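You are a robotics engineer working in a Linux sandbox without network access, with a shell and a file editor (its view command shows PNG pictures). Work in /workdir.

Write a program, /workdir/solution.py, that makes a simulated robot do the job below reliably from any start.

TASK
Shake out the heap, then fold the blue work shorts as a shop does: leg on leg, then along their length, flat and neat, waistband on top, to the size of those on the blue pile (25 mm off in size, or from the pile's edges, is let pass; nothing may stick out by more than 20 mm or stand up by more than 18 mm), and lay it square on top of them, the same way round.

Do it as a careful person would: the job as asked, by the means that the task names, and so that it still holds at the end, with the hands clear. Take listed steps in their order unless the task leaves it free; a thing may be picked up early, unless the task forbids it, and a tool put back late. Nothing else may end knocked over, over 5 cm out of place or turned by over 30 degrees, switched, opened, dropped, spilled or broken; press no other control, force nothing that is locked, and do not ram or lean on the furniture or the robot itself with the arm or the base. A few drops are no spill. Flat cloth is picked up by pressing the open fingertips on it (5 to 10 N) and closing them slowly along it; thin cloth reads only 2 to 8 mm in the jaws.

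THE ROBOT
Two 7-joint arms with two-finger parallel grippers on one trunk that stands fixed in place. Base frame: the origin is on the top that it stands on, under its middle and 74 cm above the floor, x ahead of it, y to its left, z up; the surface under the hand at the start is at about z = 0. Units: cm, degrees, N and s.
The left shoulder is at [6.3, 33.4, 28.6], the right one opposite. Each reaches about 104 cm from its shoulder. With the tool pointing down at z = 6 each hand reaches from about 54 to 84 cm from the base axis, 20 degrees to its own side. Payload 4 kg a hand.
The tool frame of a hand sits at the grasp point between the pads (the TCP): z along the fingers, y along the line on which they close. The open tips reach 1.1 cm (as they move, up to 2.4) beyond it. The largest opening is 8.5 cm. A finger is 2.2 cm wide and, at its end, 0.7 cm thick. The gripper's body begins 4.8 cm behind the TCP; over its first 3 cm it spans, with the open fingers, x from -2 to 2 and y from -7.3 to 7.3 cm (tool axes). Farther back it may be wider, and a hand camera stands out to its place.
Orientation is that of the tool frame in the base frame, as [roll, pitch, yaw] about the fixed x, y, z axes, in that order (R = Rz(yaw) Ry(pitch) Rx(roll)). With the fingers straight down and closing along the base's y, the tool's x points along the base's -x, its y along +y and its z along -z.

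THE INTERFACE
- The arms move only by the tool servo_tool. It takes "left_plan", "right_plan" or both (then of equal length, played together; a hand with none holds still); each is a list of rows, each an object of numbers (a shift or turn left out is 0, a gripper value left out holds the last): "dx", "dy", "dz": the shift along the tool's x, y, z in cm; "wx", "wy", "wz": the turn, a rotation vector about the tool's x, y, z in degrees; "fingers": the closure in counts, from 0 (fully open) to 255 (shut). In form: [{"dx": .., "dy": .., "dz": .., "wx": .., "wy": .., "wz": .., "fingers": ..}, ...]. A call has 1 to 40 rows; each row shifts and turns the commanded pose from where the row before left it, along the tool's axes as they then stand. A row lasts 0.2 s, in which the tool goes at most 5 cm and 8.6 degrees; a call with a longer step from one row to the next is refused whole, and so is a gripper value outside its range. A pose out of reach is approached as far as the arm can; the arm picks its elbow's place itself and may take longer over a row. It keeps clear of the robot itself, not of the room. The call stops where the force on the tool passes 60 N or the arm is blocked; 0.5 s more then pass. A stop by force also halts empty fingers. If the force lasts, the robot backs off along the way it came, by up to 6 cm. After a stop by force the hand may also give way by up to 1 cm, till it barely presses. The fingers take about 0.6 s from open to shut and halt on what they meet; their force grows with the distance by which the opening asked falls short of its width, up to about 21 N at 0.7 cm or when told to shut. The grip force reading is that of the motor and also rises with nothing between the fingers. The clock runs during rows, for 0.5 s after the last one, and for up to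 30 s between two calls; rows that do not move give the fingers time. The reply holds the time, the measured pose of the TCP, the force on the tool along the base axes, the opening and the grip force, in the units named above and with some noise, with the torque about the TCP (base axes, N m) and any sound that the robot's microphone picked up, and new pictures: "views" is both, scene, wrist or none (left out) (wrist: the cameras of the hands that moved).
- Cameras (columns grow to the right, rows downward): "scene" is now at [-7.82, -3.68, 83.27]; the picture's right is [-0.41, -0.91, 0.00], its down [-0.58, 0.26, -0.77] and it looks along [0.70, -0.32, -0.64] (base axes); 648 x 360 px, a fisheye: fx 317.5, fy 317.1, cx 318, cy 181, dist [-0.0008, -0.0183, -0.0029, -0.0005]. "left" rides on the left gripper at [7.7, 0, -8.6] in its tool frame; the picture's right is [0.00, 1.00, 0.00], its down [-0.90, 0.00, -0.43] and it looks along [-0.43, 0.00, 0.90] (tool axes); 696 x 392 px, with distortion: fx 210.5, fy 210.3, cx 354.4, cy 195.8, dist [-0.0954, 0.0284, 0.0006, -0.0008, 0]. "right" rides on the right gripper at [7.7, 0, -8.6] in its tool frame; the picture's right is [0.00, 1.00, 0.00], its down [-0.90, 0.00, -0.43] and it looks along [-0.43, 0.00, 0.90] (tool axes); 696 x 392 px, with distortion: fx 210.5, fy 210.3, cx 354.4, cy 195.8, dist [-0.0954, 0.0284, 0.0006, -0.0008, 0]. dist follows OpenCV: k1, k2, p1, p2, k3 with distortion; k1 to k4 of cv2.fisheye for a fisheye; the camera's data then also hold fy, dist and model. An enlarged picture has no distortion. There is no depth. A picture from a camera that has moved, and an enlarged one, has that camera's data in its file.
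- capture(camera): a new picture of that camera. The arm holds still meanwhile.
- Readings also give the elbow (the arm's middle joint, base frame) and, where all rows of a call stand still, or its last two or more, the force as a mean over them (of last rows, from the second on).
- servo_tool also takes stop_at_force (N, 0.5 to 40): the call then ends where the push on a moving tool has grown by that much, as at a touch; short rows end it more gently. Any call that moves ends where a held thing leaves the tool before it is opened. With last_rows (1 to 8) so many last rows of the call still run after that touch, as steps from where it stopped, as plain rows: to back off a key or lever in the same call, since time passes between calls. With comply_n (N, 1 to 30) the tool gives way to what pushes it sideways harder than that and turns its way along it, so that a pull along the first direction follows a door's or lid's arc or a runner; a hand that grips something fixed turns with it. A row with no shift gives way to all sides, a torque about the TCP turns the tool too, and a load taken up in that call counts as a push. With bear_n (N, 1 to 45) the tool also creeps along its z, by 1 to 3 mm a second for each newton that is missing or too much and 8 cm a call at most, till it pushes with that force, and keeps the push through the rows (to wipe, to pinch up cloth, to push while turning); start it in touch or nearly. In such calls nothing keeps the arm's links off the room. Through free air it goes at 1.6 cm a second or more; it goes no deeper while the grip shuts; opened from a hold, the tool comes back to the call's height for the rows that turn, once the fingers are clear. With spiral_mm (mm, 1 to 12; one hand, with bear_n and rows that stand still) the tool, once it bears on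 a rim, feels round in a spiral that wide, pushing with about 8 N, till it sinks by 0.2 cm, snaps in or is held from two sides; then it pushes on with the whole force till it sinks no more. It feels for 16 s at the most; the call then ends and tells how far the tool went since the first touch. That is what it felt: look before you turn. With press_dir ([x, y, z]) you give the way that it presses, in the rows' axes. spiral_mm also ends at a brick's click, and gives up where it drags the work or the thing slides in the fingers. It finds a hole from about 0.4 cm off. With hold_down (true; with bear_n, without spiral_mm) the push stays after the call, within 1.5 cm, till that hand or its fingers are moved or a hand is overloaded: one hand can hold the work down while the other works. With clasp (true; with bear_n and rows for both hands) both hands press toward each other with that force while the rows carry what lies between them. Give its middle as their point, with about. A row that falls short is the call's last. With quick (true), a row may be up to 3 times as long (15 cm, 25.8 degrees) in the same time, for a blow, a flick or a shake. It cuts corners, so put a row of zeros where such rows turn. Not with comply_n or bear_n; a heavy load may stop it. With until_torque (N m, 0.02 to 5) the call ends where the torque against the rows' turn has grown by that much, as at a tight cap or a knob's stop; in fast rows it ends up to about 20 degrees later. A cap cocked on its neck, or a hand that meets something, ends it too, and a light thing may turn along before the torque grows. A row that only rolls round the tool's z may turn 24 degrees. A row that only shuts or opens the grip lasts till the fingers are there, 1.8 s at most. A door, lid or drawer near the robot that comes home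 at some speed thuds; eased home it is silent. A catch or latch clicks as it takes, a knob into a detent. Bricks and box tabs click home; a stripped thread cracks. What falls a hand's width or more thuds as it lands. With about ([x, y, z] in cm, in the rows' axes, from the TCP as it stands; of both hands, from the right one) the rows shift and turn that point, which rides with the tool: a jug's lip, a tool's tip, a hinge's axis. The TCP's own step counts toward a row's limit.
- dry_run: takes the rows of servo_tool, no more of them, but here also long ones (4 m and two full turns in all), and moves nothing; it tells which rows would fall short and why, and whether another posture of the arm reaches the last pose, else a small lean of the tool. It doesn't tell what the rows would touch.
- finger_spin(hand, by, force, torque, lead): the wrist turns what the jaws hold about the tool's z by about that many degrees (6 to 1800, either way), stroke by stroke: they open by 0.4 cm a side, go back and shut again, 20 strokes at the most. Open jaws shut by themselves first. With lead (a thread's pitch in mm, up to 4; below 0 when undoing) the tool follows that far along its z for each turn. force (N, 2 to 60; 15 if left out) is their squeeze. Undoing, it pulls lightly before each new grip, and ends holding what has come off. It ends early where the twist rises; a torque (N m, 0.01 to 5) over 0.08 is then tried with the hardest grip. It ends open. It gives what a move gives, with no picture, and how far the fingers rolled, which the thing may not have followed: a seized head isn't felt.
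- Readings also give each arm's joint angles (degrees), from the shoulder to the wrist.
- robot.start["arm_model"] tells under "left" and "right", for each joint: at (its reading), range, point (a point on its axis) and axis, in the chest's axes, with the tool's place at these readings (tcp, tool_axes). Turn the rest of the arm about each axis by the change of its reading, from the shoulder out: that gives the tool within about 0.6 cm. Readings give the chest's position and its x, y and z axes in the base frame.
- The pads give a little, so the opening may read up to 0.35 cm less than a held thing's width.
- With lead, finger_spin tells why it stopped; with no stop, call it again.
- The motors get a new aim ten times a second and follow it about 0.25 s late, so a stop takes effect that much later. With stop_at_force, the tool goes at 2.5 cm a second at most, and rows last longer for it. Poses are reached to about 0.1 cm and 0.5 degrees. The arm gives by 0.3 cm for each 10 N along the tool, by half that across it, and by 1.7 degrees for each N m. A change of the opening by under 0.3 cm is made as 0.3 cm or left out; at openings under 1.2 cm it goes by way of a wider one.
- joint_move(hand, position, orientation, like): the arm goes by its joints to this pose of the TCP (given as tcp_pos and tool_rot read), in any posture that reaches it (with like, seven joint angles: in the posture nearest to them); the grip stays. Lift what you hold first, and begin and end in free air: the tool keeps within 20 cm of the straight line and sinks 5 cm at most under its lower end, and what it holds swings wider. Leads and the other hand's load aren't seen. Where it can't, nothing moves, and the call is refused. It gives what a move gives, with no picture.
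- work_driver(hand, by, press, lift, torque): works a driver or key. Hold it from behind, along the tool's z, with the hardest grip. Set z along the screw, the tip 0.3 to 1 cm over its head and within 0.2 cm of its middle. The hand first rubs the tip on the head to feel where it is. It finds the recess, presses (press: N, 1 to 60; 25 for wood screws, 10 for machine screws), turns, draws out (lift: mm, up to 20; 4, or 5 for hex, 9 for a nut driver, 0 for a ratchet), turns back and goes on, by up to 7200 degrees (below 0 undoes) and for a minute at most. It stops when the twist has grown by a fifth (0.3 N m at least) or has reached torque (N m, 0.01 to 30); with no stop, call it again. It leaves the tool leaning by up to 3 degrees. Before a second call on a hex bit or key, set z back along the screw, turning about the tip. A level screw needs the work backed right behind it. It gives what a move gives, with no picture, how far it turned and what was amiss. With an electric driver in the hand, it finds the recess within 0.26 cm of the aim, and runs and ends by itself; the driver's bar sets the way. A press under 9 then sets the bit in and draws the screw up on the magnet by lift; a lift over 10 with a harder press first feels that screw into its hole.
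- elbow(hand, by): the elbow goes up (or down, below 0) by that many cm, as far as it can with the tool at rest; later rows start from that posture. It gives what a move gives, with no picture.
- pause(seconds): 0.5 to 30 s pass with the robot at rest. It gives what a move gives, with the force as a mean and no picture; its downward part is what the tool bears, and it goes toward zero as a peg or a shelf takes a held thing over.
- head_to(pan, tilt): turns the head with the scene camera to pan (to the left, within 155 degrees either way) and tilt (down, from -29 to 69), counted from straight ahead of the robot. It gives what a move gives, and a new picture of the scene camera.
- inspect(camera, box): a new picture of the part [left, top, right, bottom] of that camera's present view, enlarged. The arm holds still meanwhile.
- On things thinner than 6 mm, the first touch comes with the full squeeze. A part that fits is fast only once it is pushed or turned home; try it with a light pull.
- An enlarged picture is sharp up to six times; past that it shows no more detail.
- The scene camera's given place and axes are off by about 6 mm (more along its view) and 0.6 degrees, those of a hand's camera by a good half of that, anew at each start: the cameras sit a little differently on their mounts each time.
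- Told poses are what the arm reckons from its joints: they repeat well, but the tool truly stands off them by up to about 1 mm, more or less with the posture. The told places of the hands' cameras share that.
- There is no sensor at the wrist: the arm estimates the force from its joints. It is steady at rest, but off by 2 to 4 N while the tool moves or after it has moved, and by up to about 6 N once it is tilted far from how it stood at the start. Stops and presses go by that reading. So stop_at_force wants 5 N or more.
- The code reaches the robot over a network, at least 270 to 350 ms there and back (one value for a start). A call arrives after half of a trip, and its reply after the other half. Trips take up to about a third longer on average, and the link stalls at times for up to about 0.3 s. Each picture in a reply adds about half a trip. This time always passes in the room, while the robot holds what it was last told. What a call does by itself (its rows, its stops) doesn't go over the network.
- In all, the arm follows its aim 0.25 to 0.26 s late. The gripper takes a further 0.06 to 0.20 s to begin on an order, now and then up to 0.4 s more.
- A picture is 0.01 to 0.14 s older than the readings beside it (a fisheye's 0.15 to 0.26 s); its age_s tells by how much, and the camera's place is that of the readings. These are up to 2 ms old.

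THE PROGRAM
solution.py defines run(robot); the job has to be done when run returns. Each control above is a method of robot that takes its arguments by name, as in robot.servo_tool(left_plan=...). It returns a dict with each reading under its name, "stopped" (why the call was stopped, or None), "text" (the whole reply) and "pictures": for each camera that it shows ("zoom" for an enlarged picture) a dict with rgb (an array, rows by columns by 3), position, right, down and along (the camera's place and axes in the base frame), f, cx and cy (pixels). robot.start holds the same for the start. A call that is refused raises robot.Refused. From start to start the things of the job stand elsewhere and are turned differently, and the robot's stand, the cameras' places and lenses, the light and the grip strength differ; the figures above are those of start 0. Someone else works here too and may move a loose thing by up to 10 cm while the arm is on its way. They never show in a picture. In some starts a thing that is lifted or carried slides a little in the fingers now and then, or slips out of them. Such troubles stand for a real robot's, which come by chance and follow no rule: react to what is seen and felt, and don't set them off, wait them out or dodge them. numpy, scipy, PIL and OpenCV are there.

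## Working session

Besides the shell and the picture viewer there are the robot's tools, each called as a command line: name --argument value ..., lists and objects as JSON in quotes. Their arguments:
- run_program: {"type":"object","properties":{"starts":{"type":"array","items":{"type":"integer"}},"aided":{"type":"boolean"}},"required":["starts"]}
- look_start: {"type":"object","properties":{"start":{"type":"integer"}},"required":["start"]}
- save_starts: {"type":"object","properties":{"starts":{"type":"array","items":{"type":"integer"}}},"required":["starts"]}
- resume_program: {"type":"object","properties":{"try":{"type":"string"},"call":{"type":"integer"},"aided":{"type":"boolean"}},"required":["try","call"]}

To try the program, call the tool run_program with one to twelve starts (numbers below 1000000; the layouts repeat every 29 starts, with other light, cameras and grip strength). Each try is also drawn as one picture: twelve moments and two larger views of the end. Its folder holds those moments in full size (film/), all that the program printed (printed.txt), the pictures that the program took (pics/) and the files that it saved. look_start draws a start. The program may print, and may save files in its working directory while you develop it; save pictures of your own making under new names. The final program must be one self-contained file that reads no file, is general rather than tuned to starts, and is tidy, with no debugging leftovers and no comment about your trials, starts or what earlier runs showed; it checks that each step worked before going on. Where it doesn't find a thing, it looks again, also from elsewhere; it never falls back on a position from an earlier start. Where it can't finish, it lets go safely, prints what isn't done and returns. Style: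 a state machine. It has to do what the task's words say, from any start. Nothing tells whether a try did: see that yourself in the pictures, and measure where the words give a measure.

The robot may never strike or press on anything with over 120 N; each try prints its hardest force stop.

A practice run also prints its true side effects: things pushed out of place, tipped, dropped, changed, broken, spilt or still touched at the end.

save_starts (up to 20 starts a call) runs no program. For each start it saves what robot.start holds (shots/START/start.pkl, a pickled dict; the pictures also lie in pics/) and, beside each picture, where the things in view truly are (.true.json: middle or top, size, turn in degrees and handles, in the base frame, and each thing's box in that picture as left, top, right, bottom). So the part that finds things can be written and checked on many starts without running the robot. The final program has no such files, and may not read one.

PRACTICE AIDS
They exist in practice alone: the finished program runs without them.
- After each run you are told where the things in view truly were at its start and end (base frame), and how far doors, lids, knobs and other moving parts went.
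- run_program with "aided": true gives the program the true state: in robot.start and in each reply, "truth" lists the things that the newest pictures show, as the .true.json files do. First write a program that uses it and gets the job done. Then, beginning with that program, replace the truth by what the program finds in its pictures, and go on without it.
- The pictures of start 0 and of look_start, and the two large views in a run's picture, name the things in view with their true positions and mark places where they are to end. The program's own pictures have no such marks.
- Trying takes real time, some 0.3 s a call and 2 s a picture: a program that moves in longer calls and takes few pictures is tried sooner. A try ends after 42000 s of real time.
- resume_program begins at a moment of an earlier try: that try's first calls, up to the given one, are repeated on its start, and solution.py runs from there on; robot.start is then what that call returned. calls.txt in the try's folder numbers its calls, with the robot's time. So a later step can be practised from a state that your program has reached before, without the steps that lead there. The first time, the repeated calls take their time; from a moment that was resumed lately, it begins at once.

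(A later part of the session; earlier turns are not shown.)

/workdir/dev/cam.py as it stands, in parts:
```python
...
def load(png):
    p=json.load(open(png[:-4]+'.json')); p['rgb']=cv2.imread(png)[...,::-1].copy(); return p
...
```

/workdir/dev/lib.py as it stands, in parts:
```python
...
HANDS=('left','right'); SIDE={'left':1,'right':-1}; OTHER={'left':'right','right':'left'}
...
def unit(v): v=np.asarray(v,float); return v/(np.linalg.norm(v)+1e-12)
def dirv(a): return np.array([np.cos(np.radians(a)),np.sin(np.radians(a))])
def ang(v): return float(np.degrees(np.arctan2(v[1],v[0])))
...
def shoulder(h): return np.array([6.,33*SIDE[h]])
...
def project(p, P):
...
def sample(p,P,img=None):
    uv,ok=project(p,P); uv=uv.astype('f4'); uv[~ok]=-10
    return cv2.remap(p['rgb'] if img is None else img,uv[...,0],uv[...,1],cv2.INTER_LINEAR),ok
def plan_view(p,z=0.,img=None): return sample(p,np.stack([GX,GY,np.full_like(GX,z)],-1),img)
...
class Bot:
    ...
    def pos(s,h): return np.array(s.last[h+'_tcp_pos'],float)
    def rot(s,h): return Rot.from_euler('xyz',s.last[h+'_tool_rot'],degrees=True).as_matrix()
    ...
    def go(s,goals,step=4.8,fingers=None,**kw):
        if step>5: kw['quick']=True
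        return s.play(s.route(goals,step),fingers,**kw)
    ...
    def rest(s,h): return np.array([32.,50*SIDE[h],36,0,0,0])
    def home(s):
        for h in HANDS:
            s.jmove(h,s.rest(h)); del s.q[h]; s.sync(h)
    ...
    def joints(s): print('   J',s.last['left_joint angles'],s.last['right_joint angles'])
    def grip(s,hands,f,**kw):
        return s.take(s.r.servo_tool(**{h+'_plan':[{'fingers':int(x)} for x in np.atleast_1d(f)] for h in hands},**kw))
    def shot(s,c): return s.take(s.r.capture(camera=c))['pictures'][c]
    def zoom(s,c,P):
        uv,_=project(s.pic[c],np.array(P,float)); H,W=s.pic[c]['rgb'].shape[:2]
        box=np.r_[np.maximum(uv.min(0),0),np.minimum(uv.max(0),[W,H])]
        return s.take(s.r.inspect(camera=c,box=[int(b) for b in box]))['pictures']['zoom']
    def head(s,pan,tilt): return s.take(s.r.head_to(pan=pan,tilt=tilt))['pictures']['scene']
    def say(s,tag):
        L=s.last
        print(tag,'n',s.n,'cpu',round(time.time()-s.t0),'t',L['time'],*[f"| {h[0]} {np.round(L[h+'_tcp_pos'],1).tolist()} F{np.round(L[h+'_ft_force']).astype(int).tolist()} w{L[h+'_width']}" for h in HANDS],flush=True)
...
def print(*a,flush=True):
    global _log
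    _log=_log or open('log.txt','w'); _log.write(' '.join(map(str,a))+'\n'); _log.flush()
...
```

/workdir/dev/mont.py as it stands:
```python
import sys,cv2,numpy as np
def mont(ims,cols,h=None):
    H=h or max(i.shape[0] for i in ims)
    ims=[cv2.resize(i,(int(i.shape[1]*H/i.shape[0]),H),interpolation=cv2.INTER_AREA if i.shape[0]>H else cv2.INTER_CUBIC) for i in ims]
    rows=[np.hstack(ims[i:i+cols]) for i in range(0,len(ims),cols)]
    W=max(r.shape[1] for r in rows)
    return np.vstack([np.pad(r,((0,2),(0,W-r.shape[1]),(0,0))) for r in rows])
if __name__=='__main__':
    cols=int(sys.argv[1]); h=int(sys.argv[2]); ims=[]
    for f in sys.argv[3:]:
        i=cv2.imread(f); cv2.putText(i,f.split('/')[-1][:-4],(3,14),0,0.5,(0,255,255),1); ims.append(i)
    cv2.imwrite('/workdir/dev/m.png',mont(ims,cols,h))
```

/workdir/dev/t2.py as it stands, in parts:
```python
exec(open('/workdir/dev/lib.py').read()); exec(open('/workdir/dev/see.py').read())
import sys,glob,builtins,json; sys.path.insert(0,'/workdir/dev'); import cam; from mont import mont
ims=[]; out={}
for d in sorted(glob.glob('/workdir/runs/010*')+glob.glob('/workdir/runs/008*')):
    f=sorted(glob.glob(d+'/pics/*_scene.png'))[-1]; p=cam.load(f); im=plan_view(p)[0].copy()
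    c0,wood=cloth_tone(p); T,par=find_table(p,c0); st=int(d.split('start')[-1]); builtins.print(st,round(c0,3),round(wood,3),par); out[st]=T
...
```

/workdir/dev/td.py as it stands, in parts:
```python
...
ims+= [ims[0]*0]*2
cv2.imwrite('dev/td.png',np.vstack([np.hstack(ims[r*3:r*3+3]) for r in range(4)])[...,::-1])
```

View /workdir/dev/m.png

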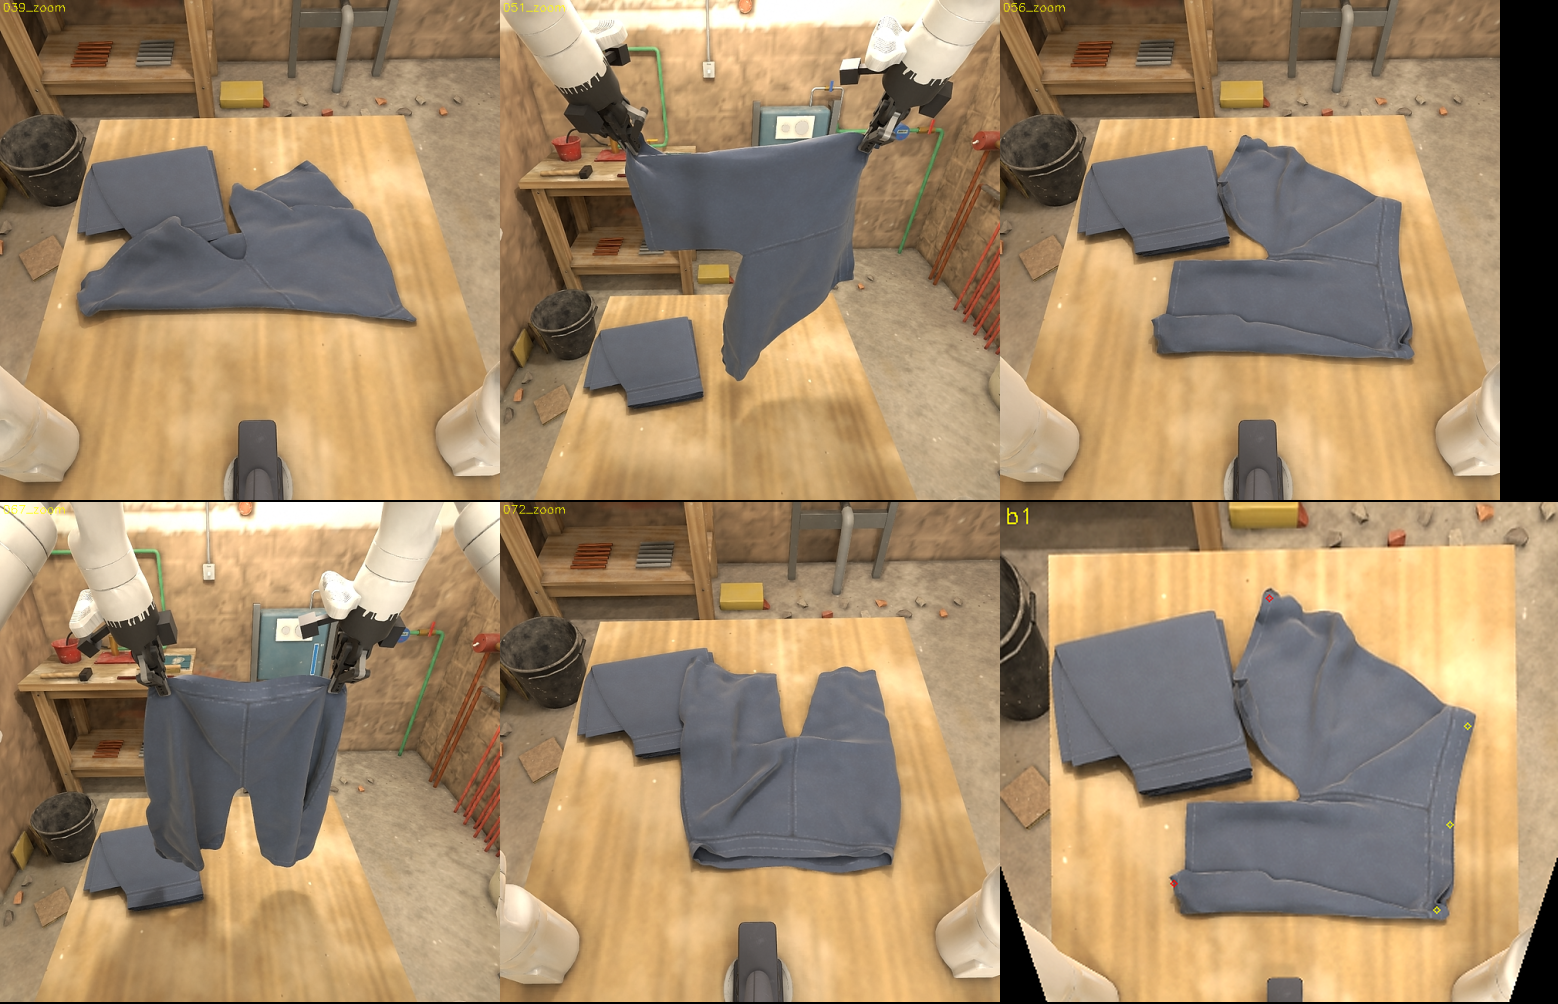

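```bash
cd /workdir; cat > dev/t3.py <<'E'
exec(open('/workdir/dev/lib.py').read())
import sys,glob,builtins,json; sys.path.insert(0,'/workdir/dev'); import cam; from mont import mont
p=cam.load('runs/011_start14/pics/051_zoom.png')
Z,Y=np.meshgrid(np.arange(75,0,-0.1),np.arange(30,-40,-0.1),indexing='ij')
a=sample(p,np.stack([np.full_like(Z,52.5),Y,Z],-1))[0][...,::-1].copy()
for z in range(10,71,10):
    for y in range(-30,30,10): cv2.drawMarker(a,(int((30-y)*10),int((75-z)*10)),(0,255,0),0,7)
p=cam.load('runs/011_start14/pics/056_zoom.png')
X,Y=np.meshgrid(np.arange(85,10,-0.1),np.arange(42,-42,-0.1),indexing='ij')
b=sample(p,np.stack([X,Y,0*X+0.5],-1))[0][...,::-1].copy()
for x in range(20,81,10):
    for y in range(-40,41,10): cv2.drawMarker(b,(int((42-y)*10),int((85-x)*10)),(0,255,0),0,7)
cv2.imwrite('dev/m.png',np.hstack([a,b]))
ims=[]
for d in sorted(glob.glob('/workdir/runs/010*')+glob.glob('/workdir/runs/008*')):
    f=sorted(glob.glob(d+'/pics/*_scene.png'))[-1]; p=cam.load(f); im=plan_view(p)[0].copy()[:440,40:680]
    im=np.ascontiguousarray(im); cv2.putText(im,d[-7:],(5,30),0,1,(255,255,0),2); ims.append(im[...,::-1])
cv2.imwrite('dev/td.png',mont(ims,5,270))
E
python3 dev/t3.py
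```

```text
(no output)
```

View /workdir/dev/m.png

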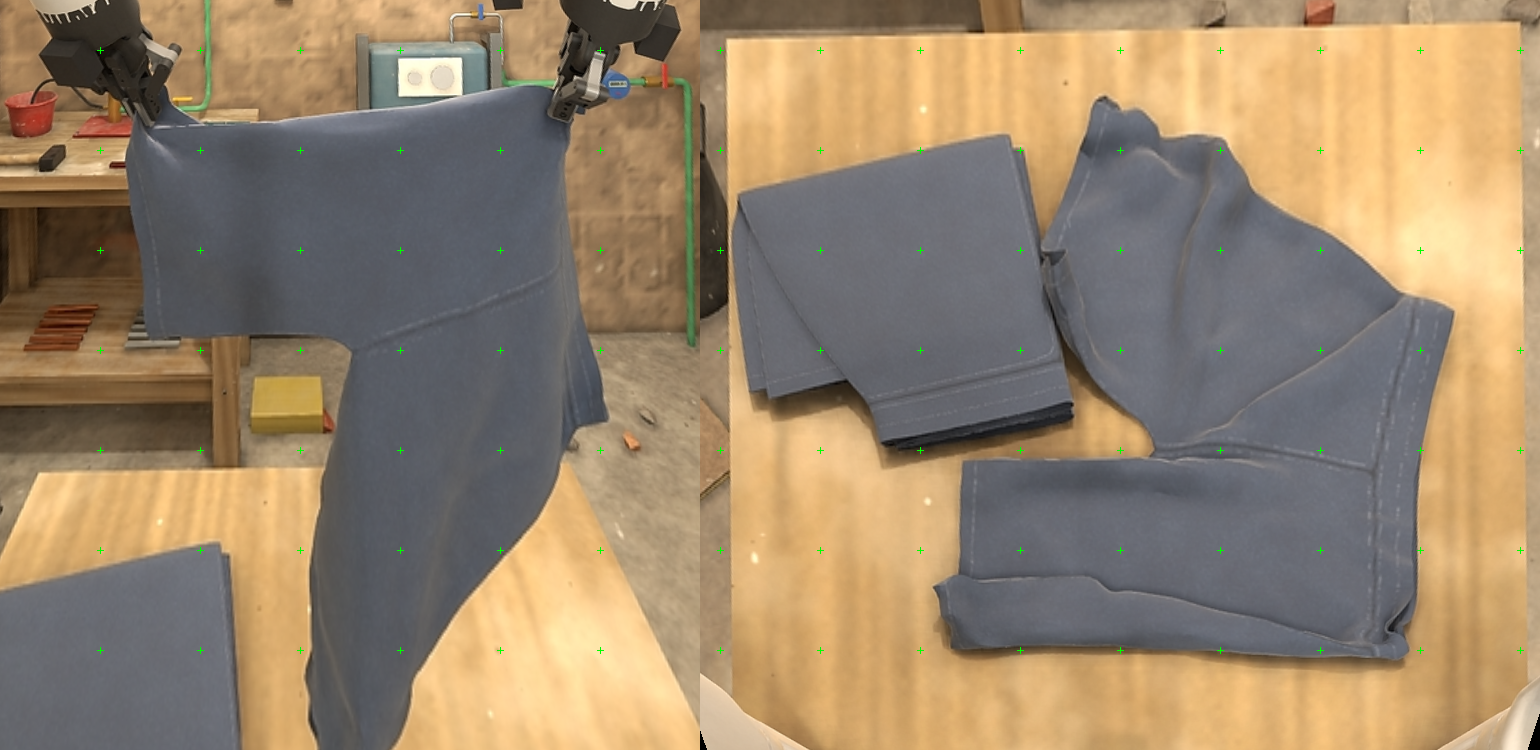

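View /workdir/dev/td.png

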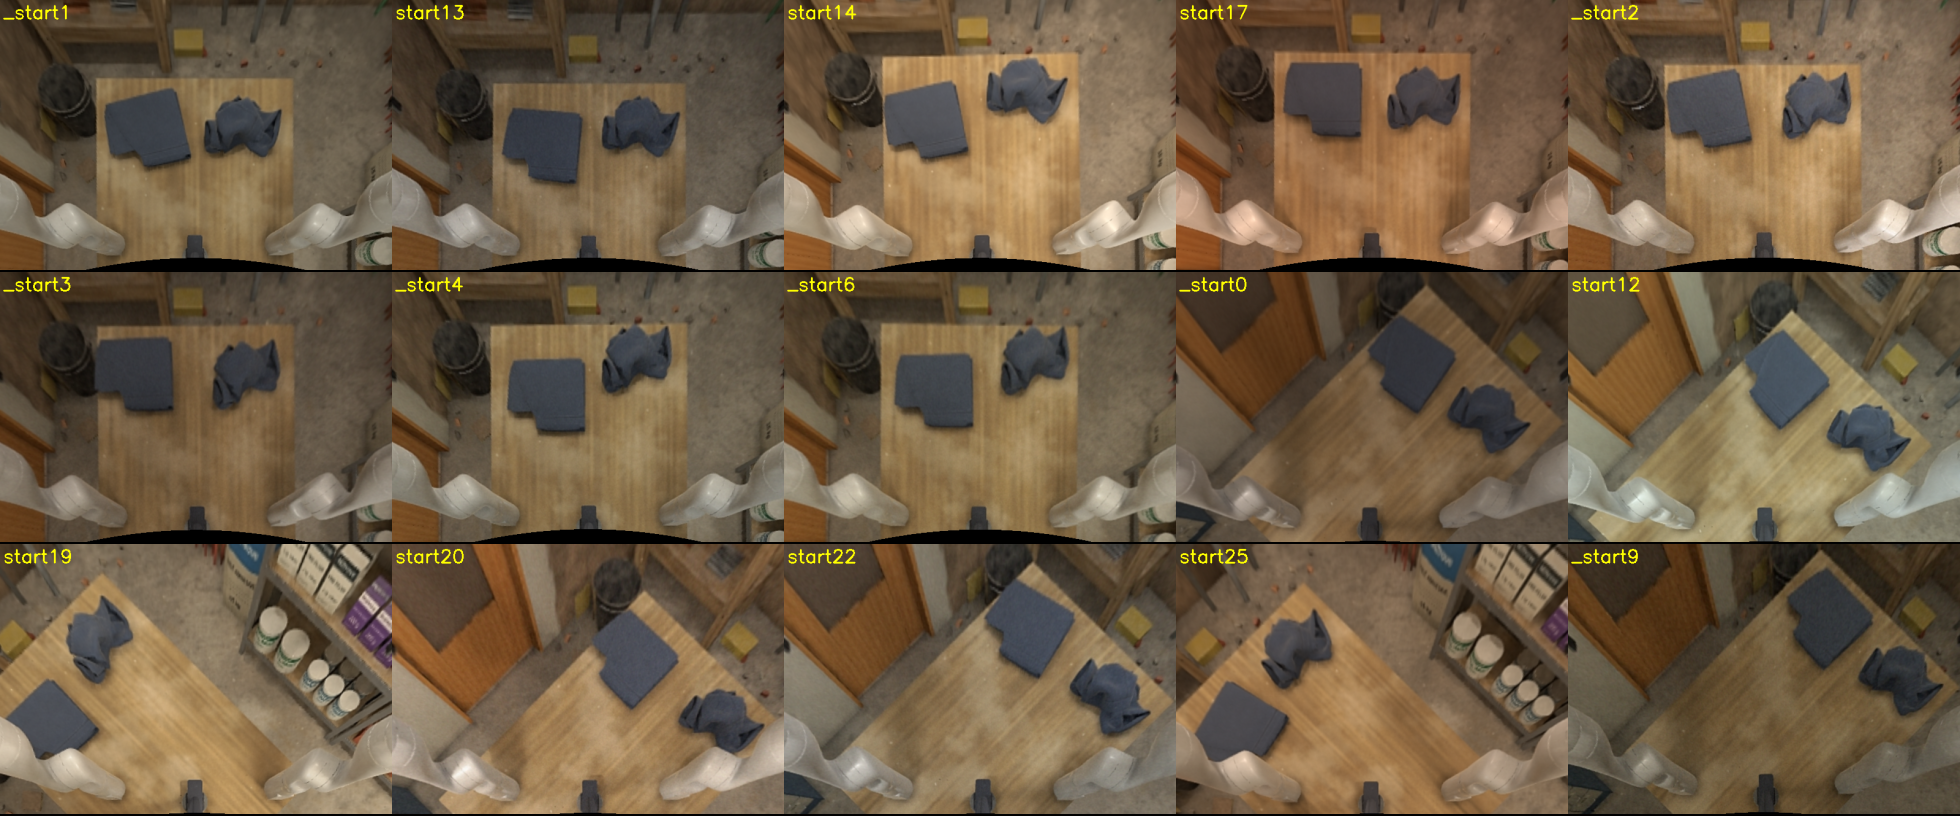

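```bash
cd /workdir; python3 - <<'E'
import json,glob,pickle,numpy as np
for s in range(29):
    t=json.load(open(glob.glob(f'shots/{s}/pics/*scene.true.json')[0]))['things']
    P=[x for x in t if x['name'].startswith('folded')]; P.sort(key=lambda x:-x['centre'][2])
    if len(P)<2: print(s,P); continue
    a=np.radians(P[0]['yaw']); d=np.array(P[1]['centre'][:2])-P[0]['centre'][:2]
    print(s,P[0]['centre'],P[0]['yaw'],P[0]['size'],'low e,n',np.round([d@[np.cos(a),np.sin(a)],d@[-np.sin(a),np.cos(a)]],1),round(P[1]['yaw']-P[0]['yaw'],1),[x['name'] for x in t if 'shorts' not in x['name']])
st=pickle.load(open('shots/0/start.pkl','rb')); print(st['arm_model']['left']['range'])
E
grep -h '^L' runs/009*/log.txt | tr '\n' ' '; cat runs/009_start14/calls.txt | tr '\n' ';'; ls runs/008_start1/pics runs/010_start0/pics
```

```text
0 [67.9, -14.3, 2.4] 57.0 [31.7, 27.8, 1.6] low e,n [-0.5 -1.6] -3.0 []
1 [50.1, 20.1, 2.4] 105.0 [31.7, 27.8, 1.6] low e,n [-0.9 -1.7] -3.0 []
2 [57.2, 22.9, 2.4] 102.0 [31.7, 27.8, 1.6] low e,n [-0.6 -1.6] -2.0 []
3 [61.6, 25.4, 2.4] 93.0 [31.7, 27.8, 1.6] low e,n [ 0.1 -1.9] -3.0 []
4 [53.0, 17.5, 2.4] 92.0 [31.7, 27.8, 1.6] low e,n [ 0.2 -1.9] -3.0 []
5 [62.6, 22.6, 2.4] 81.0 [31.7, 27.8, 1.6] low e,n [-0.7 -1.7] -3.0 []
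6 [54.7, 18.7, 2.4] 93.0 [31.7, 27.8, 1.6] low e,n [ 0.1 -1.9] -3.0 []
7 [55.9, 19.2, 2.4] 93.0 [31.7, 27.8, 1.6] low e,n [ 0.  -1.9] -2.0 []
8 [63.3, 21.0, 2.4] 104.0 [31.7, 27.8, 1.6] low e,n [-0.7 -1.7] -3.0 []
9 []
10 [58.5, 25.9, 2.4] 93.0 [31.7, 27.8, 1.6] low e,n [ 0.  -1.9] -2.0 []
11 []
12 [61.8, -6.7, 2.4] 43.0 [31.7, 27.8, 1.6] low e,n [-0.1 -2. ] -3.0 []
13 [46.0, 19.9, 2.4] 86.0 [31.7, 27.8, 1.6] low e,n [-0.3 -2. ] -2.0 []
14 [54.0, 23.3, 2.4] 102.0 [31.7, 27.8, 1.6] low e,n [-0.6 -1.5] -2.0 []
15 [60.7, 22.0, 2.4] 77.0 [31.7, 27.8, 1.6] low e,n [-1.  -1.5] -3.0 []
16 [56.6, 23.0, 2.4] 95.0 [31.7, 27.8, 1.6] low e,n [-0.1 -1.9] -3.0 []
17 [62.2, 20.4, 2.4] 91.0 [31.7, 27.8, 1.6] low e,n [ 0.3 -2. ] -3.0 []
18 [55.3, 19.8, 2.4] 98.0 [31.7, 27.8, 1.6] low e,n [-0.3 -1.8] -3.0 []
19 [28.7, 59.5, 2.4] 135.0 [31.7, 27.8, 1.6] low e,n [ 0.1 -2. ] -3.0 []
20 [58.6, -15.7, 2.4] 47.0 [31.7, 27.8, 1.6] low e,n [ 0.3 -1.9] -3.0 []
21 [62.8, 21.6, 2.4] 86.0 [31.7, 27.8, 1.6] low e,n [-0.4 -1.9] -3.0 []
22 [{'name': 'folded blue work shorts', 'centre': [69.7, -15.8, 2.4], 'size': [31.7, 27.8, 1.6], 'yaw': 60.0, 'tilt': 0, 'foot_top_z': [1.6, 3.2], 'box': [227, 25, 325, 93]}]
23 [55.4, 20.5, 2.4] 103.0 [31.7, 27.8, 1.6] low e,n [-0.6 -1.6] -3.0 []
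24 [52.5, 22.5, 2.4] 108.0 [31.7, 27.8, 1.6] low e,n [-1.1 -2. ] -2.0 []
25 [28.9, 52.7, 2.4] 150.0 [31.7, 27.8, 1.6] low e,n [-0.8 -1.8] -3.0 []
26 [53.5, 21.3, 2.4] 98.0 [31.7, 27.8, 1.6] low e,n [-0.3 -1.8] -3.0 []
27 [58.8, 22.0, 2.4] 80.0 [31.7, 27.8, 1.6] low e,n [-0.8 -1.7] -3.0 []
28 [{'name': 'folded blue work shorts', 'centre': [64.9, 20.2, 2.4], 'size': [31.7, 27.8, 1.6], 'yaw': 98.0, 'tilt': 0, 'foot_top_z': [1.6, 3.2], 'box': [75, 277, 190, 387]}]
[[-175.0, 175.0], [-126.0, 126.0], [-175.0, 175.0], [2.0, 145.0], [-175.0, 175.0], [-117.0, 117.0], [-175.0, 175.0]]
L 41.3 L 68.8 L 37.7 L 64.8 L 36.9 L 58.1 L 49.8 L 57.1 L 44.3 L 49.0 L 43.8 L 59.3 L 39.9 L 64.5 L 45.5 L 61.3 1 6.3 s joint_move;2 12.9 s joint_move;3 14.5 s head_to;4 15.1 s inspect;5 18.4 s servo_tool;6 23.2 s servo_tool;7 26.6 s servo_tool;8 30.6 s servo_tool;9 35.6 s servo_tool;10 35.9 s inspect;11 39.0 s servo_tool;12 43.2 s servo_tool;13 45.8 s servo_tool;14 49.3 s servo_tool;15 53.0 s servo_tool;16 56.5 s servo_tool;17 56.8 s inspect;18 59.9 s servo_tool;19 64.5 s servo_tool;20 67.3 s servo_tool;21 71.6 s servo_tool;22 72.8 s servo_tool;23 75.8 s servo_tool;24 76.1 s inspect;25 80.3 s servo_tool;26 85.1 s servo_tool;27 85.4 s inspect;runs/008_start1/pics:
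000_left.json
000_left.png
000_right.json
000_right.png
000_scene.json
000_scene.png
005_scene.json
005_scene.png

runs/010_start0/pics:
000_left.json
000_left.png
000_right.json
000_right.png
000_scene.json
000_scene.png
005_scene.json
005_scene.png
006_zoom.json
006_zoom.png
```

```bash
cd /workdir; cat > dev/e5.py <<'E'
def run(robot):
    b=Bot(robot)
    b.home(); p=b.head(0,52)
    b.zoom('scene',[(12,45,0),(12,-45,0),(88,45,0),(88,-45,0)])
    P=[t for t in b.truth if t['name'].startswith('folded')]; P.sort(key=lambda t:-t['centre'][2]); print('PILE',P[:1])
    cam=np.array(p['position'])
    for pts in ({'left':(33,14,8),'right':(33,-14,8)},{'left':(52,22,16),'right':(52,-26,16)}):
        g={}
        for h,x in pts.items():
            d=unit((cam-x)[:2]); g[h]=np.r_[x,ang(-d),30*d]
        b.go(g,step=9,fingers=255); b.grip(HANDS,[255]); b.say('cal')
        for h in HANDS:
            tip=b.pos(h)+2.4*b.rot(h)[:,2]; print('TIP',h,tip.round(2).tolist(),b.rot(h)[:,2].round(4).tolist())
            b.zoom('scene',tip+np.array([(7,0,0),(-7,0,0),(0,7,0),(0,-7,0)]))
    if P:
        c=np.array(P[0]['centre'][:2]); h=min(HANDS,key=lambda h:abs(np.linalg.norm(c-shoulder(h))-45)); az=ang(c-shoulder(h))
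        b.go({h:np.r_[c-6*dirv(az),24,az,25*dirv(az)],OTHER[h]:b.rest(OTHER[h])},step=9,fingers=0); b.say('over'); b.joints()
        b.shot(h); b.zoom(h,[(*(c+26*dirv(a)),3) for a in range(0,360,30)])
E
cat dev/lib.py dev/e5.py > solution.py
```

```text
(no output)
```

run_program --starts '[0,9,12,19,20,25,4,13,15,24,28,11]' --aided true

```text
start 0: the program ran to its end; ended at 27 s after 12 calls; force stops 0; side effects: none; picture: runs/012_start0/film.png
truly, at the start (base frame, cm): blue work shorts middle [46.5, -47.0, 3.2], its own corners (two of the hem, then the upper outer ends) [[45.5, -40.8, 0.1], [39.6, -50.2, 0.1], [36.8, -49.9, 2.6], [42.6, -37.7, 0.5]], the middle of its top edge [40.1, -52.7, 4.5], 19% lying open; folded blue work shorts middle [67.9, -14.3, 2.4], turned 57.0 degrees; folded blue work shorts middle [69.0, -15.6, 0.8], turned 54.0 degrees
truly, at the end (base frame, cm): blue work shorts middle [46.5, -47.0, 3.2], its own corners (two of the hem, then the upper outer ends) [[45.5, -40.8, 0.1], [39.6, -50.2, 0.1], [36.8, -49.9, 2.6], [42.6, -37.7, 0.5]], the middle of its top edge [40.1, -52.7, 4.5], 19% lying open; folded blue work shorts middle [67.9, -14.3, 2.4], turned 57.0 degrees; folded blue work shorts middle [69.0, -15.6, 0.8], turned 54.0 degrees

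start 9: the program ran to its end; ended at 28 s after 12 calls; force stops 0; side effects: none; picture: runs/012_start9/film.png
truly, at the start (base frame, cm): blue work shorts middle [47.7, -53.5, 3.2], its own corners (two of the hem, then the upper outer ends) [[46.8, -47.3, 0.1], [40.9, -56.7, 0.1], [38.1, -56.4, 2.6], [43.8, -44.2, 0.5]], the middle of its top edge [41.4, -59.2, 4.5], 20% lying open
truly, at the end (base frame, cm): blue work shorts middle [47.7, -53.5, 3.2], its own corners (two of the hem, then the upper outer ends) [[46.8, -47.3, 0.1], [40.9, -56.7, 0.1], [38.1, -56.4, 2.6], [43.8, -44.2, 0.5]], the middle of its top edge [41.4, -59.2, 4.5], 20% lying open; folded blue work shorts middle [72.6, -23.1, 2.4], turned 44.0 degrees; folded blue work shorts middle [74.1, -24.4, 0.8], turned 42.0 degrees

start 12: the program ran to its end; ended at 29 s after 12 calls; force stops 0; side effects: none; picture: runs/012_start12/film.png
truly, at the start (base frame, cm): blue work shorts middle [38.2, -41.3, 3.2], its own corners (two of the hem, then the upper outer ends) [[36.8, -35.2, 0.1], [31.6, -45.0, 0.1], [28.8, -44.9, 2.6], [33.7, -32.3, 0.5]], the middle of its top edge [32.2, -47.5, 4.5], 20% lying open; folded blue work shorts middle [61.8, -6.7, 2.4], turned 43.0 degrees; folded blue work shorts middle [63.1, -8.2, 0.8], turned 40.0 degrees
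truly, at the end (base frame, cm): blue work shorts middle [38.2, -41.3, 3.2], its own corners (two of the hem, then the upper outer ends) [[36.8, -35.2, 0.1], [31.6, -45.0, 0.1], [28.8, -44.9, 2.6], [33.7, -32.3, 0.5]], the middle of its top edge [32.2, -47.5, 4.5], 20% lying open; folded blue work shorts middle [61.8, -6.7, 2.4], turned 43.0 degrees; folded blue work shorts middle [63.1, -8.2, 0.8], turned 40.0 degrees

start 19: the program ran to its end; ended at 32 s after 15 calls; force stops 0; side effects: none; picture: runs/012_start19/film.png
truly, at the start (base frame, cm): blue work shorts middle [63.7, 39.5, 3.2], its own corners (two of the hem, then the upper outer ends) [[57.6, 38.1, 0.1], [67.5, 33.0, 0.1], [67.4, 30.1, 2.6], [54.7, 34.9, 0.5]], the middle of its top edge [69.9, 33.6, 4.5], 20% lying open; folded blue work shorts middle [28.7, 59.5, 2.4], turned 135.0 degrees; folded blue work shorts middle [30.0, 61.0, 0.8], turned 132.0 degrees
truly, at the end (base frame, cm): blue work shorts middle [63.7, 39.5, 3.2], its own corners (two of the hem, then the upper outer ends) [[57.6, 38.1, 0.1], [67.5, 33.0, 0.1], [67.4, 30.1, 2.6], [54.7, 34.9, 0.5]], the middle of its top edge [69.9, 33.6, 4.5], 20% lying open; folded blue work shorts middle [28.7, 59.5, 2.4], turned 135.0 degrees; folded blue work shorts middle [30.0, 61.0, 0.8], turned 132.0 degrees

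start 20: the program ran to its end; ended at 28 s after 12 calls; force stops 0; side effects: none; picture: runs/012_start20/film.png
truly, at the start (base frame, cm): blue work shorts middle [33.4, -51.7, 3.2], its own corners (two of the hem, then the upper outer ends) [[32.0, -45.6, 0.1], [26.8, -55.5, 0.1], [24.0, -55.4, 2.6], [28.8, -42.7, 0.5]], the middle of its top edge [27.4, -57.9, 4.5], 19% lying open; folded blue work shorts middle [58.6, -15.7, 2.4], turned 47.0 degrees; folded blue work shorts middle [60.2, -16.8, 0.8], turned 44.0 degrees
truly, at the end (base frame, cm): blue work shorts middle [33.4, -51.7, 3.2], its own corners (two of the hem, then the upper outer ends) [[32.0, -45.6, 0.1], [26.8, -55.5, 0.1], [24.0, -55.4, 2.6], [28.8, -42.7, 0.5]], the middle of its top edge [27.4, -57.9, 4.5], 19% lying open; folded blue work shorts middle [58.6, -15.7, 2.4], turned 47.0 degrees; folded blue work shorts middle [60.2, -16.8, 0.8], turned 44.0 degrees

start 25: the program ran to its end; ended at 32 s after 15 calls; force stops 0; side effects: none; picture: runs/012_start25/film.png
truly, at the start (base frame, cm): blue work shorts middle [61.3, 30.6, 3.2], its own corners (two of the hem, then the upper outer ends) [[55.2, 31.4, 0.1], [62.6, 23.1, 0.1], [61.5, 20.5, 2.6], [51.3, 29.4, 0.5]], the middle of its top edge [65.1, 22.9, 4.5], 20% lying open; folded blue work shorts middle [28.9, 52.7, 2.4], turned 150.0 degrees; folded blue work shorts middle [30.5, 53.8, 0.8], turned 147.0 degrees
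truly, at the end (base frame, cm): blue work shorts middle [61.3, 30.6, 3.2], its own corners (two of the hem, then the upper outer ends) [[55.2, 31.4, 0.1], [62.6, 23.1, 0.1], [61.5, 20.5, 2.6], [51.3, 29.4, 0.5]], the middle of its top edge [65.1, 22.9, 4.5], 20% lying open; folded blue work shorts middle [28.9, 52.7, 2.4], turned 150.0 degrees; folded blue work shorts middle [30.5, 53.8, 0.8], turned 147.0 degrees

start 4: the program ran to its end; ended at 27 s after 12 calls; force stops 0; side effects: none; picture: runs/012_start4/film.png
truly, at the start (base frame, cm): blue work shorts middle [67.2, -17.1, 3.2], its own corners (two of the hem, then the upper outer ends) [[61.6, -14.3, 0.1], [65.9, -24.6, 0.1], [64.1, -26.7, 2.6], [57.3, -15.0, 0.5]], the middle of its top edge [68.3, -25.6, 4.5], 19% lying open; folded blue work shorts middle [53.0, 17.5, 2.4], turned 92.0 degrees; folded blue work shorts middle [54.9, 17.8, 0.8], turned 89.0 degrees
truly, at the end (base frame, cm): blue work shorts middle [67.2, -17.1, 3.2], its own corners (two of the hem, then the upper outer ends) [[61.6, -14.3, 0.1], [65.9, -24.6, 0.1], [64.1, -26.7, 2.6], [57.3, -15.0, 0.5]], the middle of its top edge [68.3, -25.6, 4.5], 19% lying open; folded blue work shorts middle [53.0, 17.5, 2.4], turned 92.0 degrees; folded blue work shorts middle [54.9, 17.8, 0.8], turned 89.0 degrees

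start 13: the program ran to its end; ended at 25 s after 12 calls; force stops 0; side effects: none; picture: runs/012_start13/film.png
truly, at the start (base frame, cm): blue work shorts middle [53.5, -19.4, 3.2], its own corners (two of the hem, then the upper outer ends) [[49.5, -14.6, 0.1], [49.3, -25.8, 0.1], [46.7, -27.0, 2.6], [45.4, -13.5, 0.5]], the middle of its top edge [51.0, -27.7, 4.5], 19% lying open; folded blue work shorts middle [46.0, 19.9, 2.4], turned 86.0 degrees; folded blue work shorts middle [48.0, 19.5, 0.8], turned 84.0 degrees
truly, at the end (base frame, cm): blue work shorts middle [53.5, -19.4, 3.2], its own corners (two of the hem, then the upper outer ends) [[49.5, -14.6, 0.1], [49.3, -25.8, 0.1], [46.7, -27.0, 2.6], [45.4, -13.5, 0.5]], the middle of its top edge [51.0, -27.7, 4.5], 19% lying open; folded blue work shorts middle [46.0, 19.9, 2.4], turned 86.0 degrees; folded blue work shorts middle [48.0, 19.5, 0.8], turned 84.0 degrees

start 15: the program ran to its end; ended at 28 s after 12 calls; force stops 0; side effects: none; picture: runs/012_start15/film.png
truly, at the start (base frame, cm): blue work shorts middle [61.5, -17.3, 3.2], its own corners (two of the hem, then the upper outer ends) [[55.8, -14.7, 0.1], [60.4, -24.9, 0.1], [58.6, -27.1, 2.6], [51.6, -15.5, 0.5]], the middle of its top edge [62.8, -25.8, 4.5], 19% lying open; folded blue work shorts middle [60.7, 22.0, 2.4], turned 77.0 degrees; folded blue work shorts middle [61.9, 20.7, 0.8], turned 74.0 degrees
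truly, at the end (base frame, cm): blue work shorts middle [61.5, -17.3, 3.2], its own corners (two of the hem, then the upper outer ends) [[55.8, -14.7, 0.1], [60.4, -24.9, 0.1], [58.6, -27.1, 2.6], [51.6, -15.5, 0.5]], the middle of its top edge [62.8, -25.8, 4.5], 19% lying open; folded blue work shorts middle [60.7, 22.0, 2.4], turned 77.0 degrees; folded blue work shorts middle [61.9, 20.7, 0.8], turned 74.0 degrees

start 24: the program ran to its end; ended at 24 s after 12 calls; force stops 0; side effects: none; picture: runs/012_start24/film.png
truly, at the start (base frame, cm): blue work shorts middle [61.5, -19.3, 3.2], its own corners (two of the hem, then the upper outer ends) [[56.7, -15.3, 0.1], [58.6, -26.3, 0.1], [56.3, -27.9, 2.6], [52.4, -14.9, 0.4]], the middle of its top edge [60.6, -27.8, 4.5], 20% lying open; folded blue work shorts middle [52.5, 22.5, 2.4], turned 108.0 degrees; folded blue work shorts middle [54.7, 22.1, 0.8], turned 106.0 degrees
truly, at the end (base frame, cm): blue work shorts middle [61.5, -19.3, 3.2], its own corners (two of the hem, then the upper outer ends) [[56.7, -15.3, 0.1], [58.6, -26.3, 0.1], [56.3, -27.9, 2.6], [52.4, -14.9, 0.4]], the middle of its top edge [60.6, -27.8, 4.5], 20% lying open; folded blue work shorts middle [52.5, 22.5, 2.4], turned 108.0 degrees; folded blue work shorts middle [54.7, 22.1, 0.8], turned 106.0 degrees

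start 28: the program ran to its end; ended at 28 s after 12 calls; force stops 0; side effects: none; picture: runs/012_start28/film.png
truly, at the start (base frame, cm): blue work shorts middle [63.5, -17.2, 3.2], its own corners (two of the hem, then the upper outer ends) [[58.4, -13.7, 0.1], [61.2, -24.4, 0.1], [59.1, -26.3, 2.6], [54.1, -13.7, 0.5]], the middle of its top edge [63.4, -25.8, 4.5], 20% lying open; folded blue work shorts middle [64.9, 20.2, 2.4], turned 98.0 degrees
truly, at the end (base frame, cm): blue work shorts middle [63.5, -17.2, 3.2], its own corners (two of the hem, then the upper outer ends) [[58.4, -13.7, 0.1], [61.2, -24.4, 0.1], [59.1, -26.3, 2.6], [54.1, -13.7, 0.5]], the middle of its top edge [63.4, -25.8, 4.5], 20% lying open; folded blue work shorts middle [64.9, 20.2, 2.4], turned 98.0 degrees; folded blue work shorts middle [66.7, 20.1, 0.8], turned 95.0 degrees

start 11: the program ran to its end; ended at 25 s after 12 calls; force stops 0; side effects: none; picture: runs/012_start11/film.png
truly, at the start (base frame, cm): blue work shorts middle [67.5, -16.7, 3.2], its own corners (two of the hem, then the upper outer ends) [[62.5, -12.9, 0.1], [64.8, -23.8, 0.1], [62.6, -25.5, 2.6], [58.2, -12.7, 0.5]], the middle of its top edge [66.9, -25.2, 4.5], 19% lying open
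truly, at the end (base frame, cm): blue work shorts middle [67.5, -16.7, 3.2], its own corners (two of the hem, then the upper outer ends) [[62.5, -12.9, 0.1], [64.8, -23.8, 0.1], [62.6, -25.5, 2.6], [58.2, -12.7, 0.5]], the middle of its top edge [66.9, -25.2, 4.5], 19% lying open; folded blue work shorts middle [65.7, 24.1, 2.4], turned 102.0 degrees; folded blue work shorts middle [67.4, 23.9, 0.8], turned 99.0 degrees
```

```bash
cd /workdir; ls runs | tail -14; cat runs/012_start4/log.txt; ls runs/012_start4/pics
```

```text
010_start9
011_start14
012_start0
012_start11
012_start12
012_start13
012_start15
012_start19
012_start20
012_start24
012_start25
012_start28
012_start4
012_start9
PILE []
cal n 6 cpu 23 t 21.6 | l [33.1, 14.0, 8.0] F[-1, -2, 2] w0.0 | r [33.0, -13.9, 8.0] F[-1, -1, -1] w0.0
TIP left [31.93, 13.66, 5.88] [-0.4716, -0.1568, -0.8678]
TIP right [31.9, -13.56, 5.94] [-0.4716, 0.1569, -0.8678]
cal n 10 cpu 30 t 25.6 | l [52.0, 22.1, 15.9] F[0, 2, 0] w0.0 | r [52.0, -26.2, 15.8] F[-2, -1, 0] w0.0
TIP left [50.87, 21.64, 13.86] [-0.466, -0.177, -0.8669]
TIP right [50.87, -25.69, 13.78] [-0.462, 0.2066, -0.8625]
000_left.json
000_left.png
000_right.json
000_right.png
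000_scene.json
000_scene.png
005_scene.json
005_scene.png
006_zoom.json
006_zoom.png
010_zoom.json
010_zoom.png
011_zoom.json
011_zoom.png
014_zoom.json
014_zoom.png
015_zoom.json
015_zoom.png
```

```bash
cd /workdir; cat > dev/t4.py <<'E'
exec(open('/workdir/dev/lib.py').read())
import sys,glob,builtins,json,re; sys.path.insert(0,'/workdir/dev'); import cam; from mont import mont
ims=[]
for d in sorted(glob.glob('/workdir/runs/012*'))[:8]:
    T=[eval('('+l.split(None,2)[2].replace('] [','],[')+')') for l in open(d+'/log.txt') if l.startswith('TIP')]
    for (t,a),n in zip(T,(10,11,14,15)):
        p=cam.load(f'{d}/pics/{n:03d}_zoom.png'); im=p['rgb'][...,::-1].copy(); uv,_=project(p,np.array(t))
        cv2.drawMarker(im,tuple(uv.astype(int)),(0,255,0),0,25,2); ims.append(im)
cv2.imwrite('dev/m.png',mont(ims,8,240))
E
python3 dev/t4.py; python3 dev/mont.py 2 450 runs/012_start19/pics/01[7-9]*.png runs/012_start25/pics/01[7-9]*.png; mv dev/m.png dev/td.png; python3 dev/t4.py; ls runs/012_start19/pics
```

```text
000_left.json
000_left.png
000_right.json
000_right.png
000_scene.json
000_scene.png
005_scene.json
005_scene.png
006_zoom.json
006_zoom.png
010_zoom.json
010_zoom.png
011_zoom.json
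011_zoom.png
014_zoom.json
014_zoom.png
015_zoom.json
015_zoom.png
018_left.json
018_left.png
019_zoom.json
019_zoom.png
```

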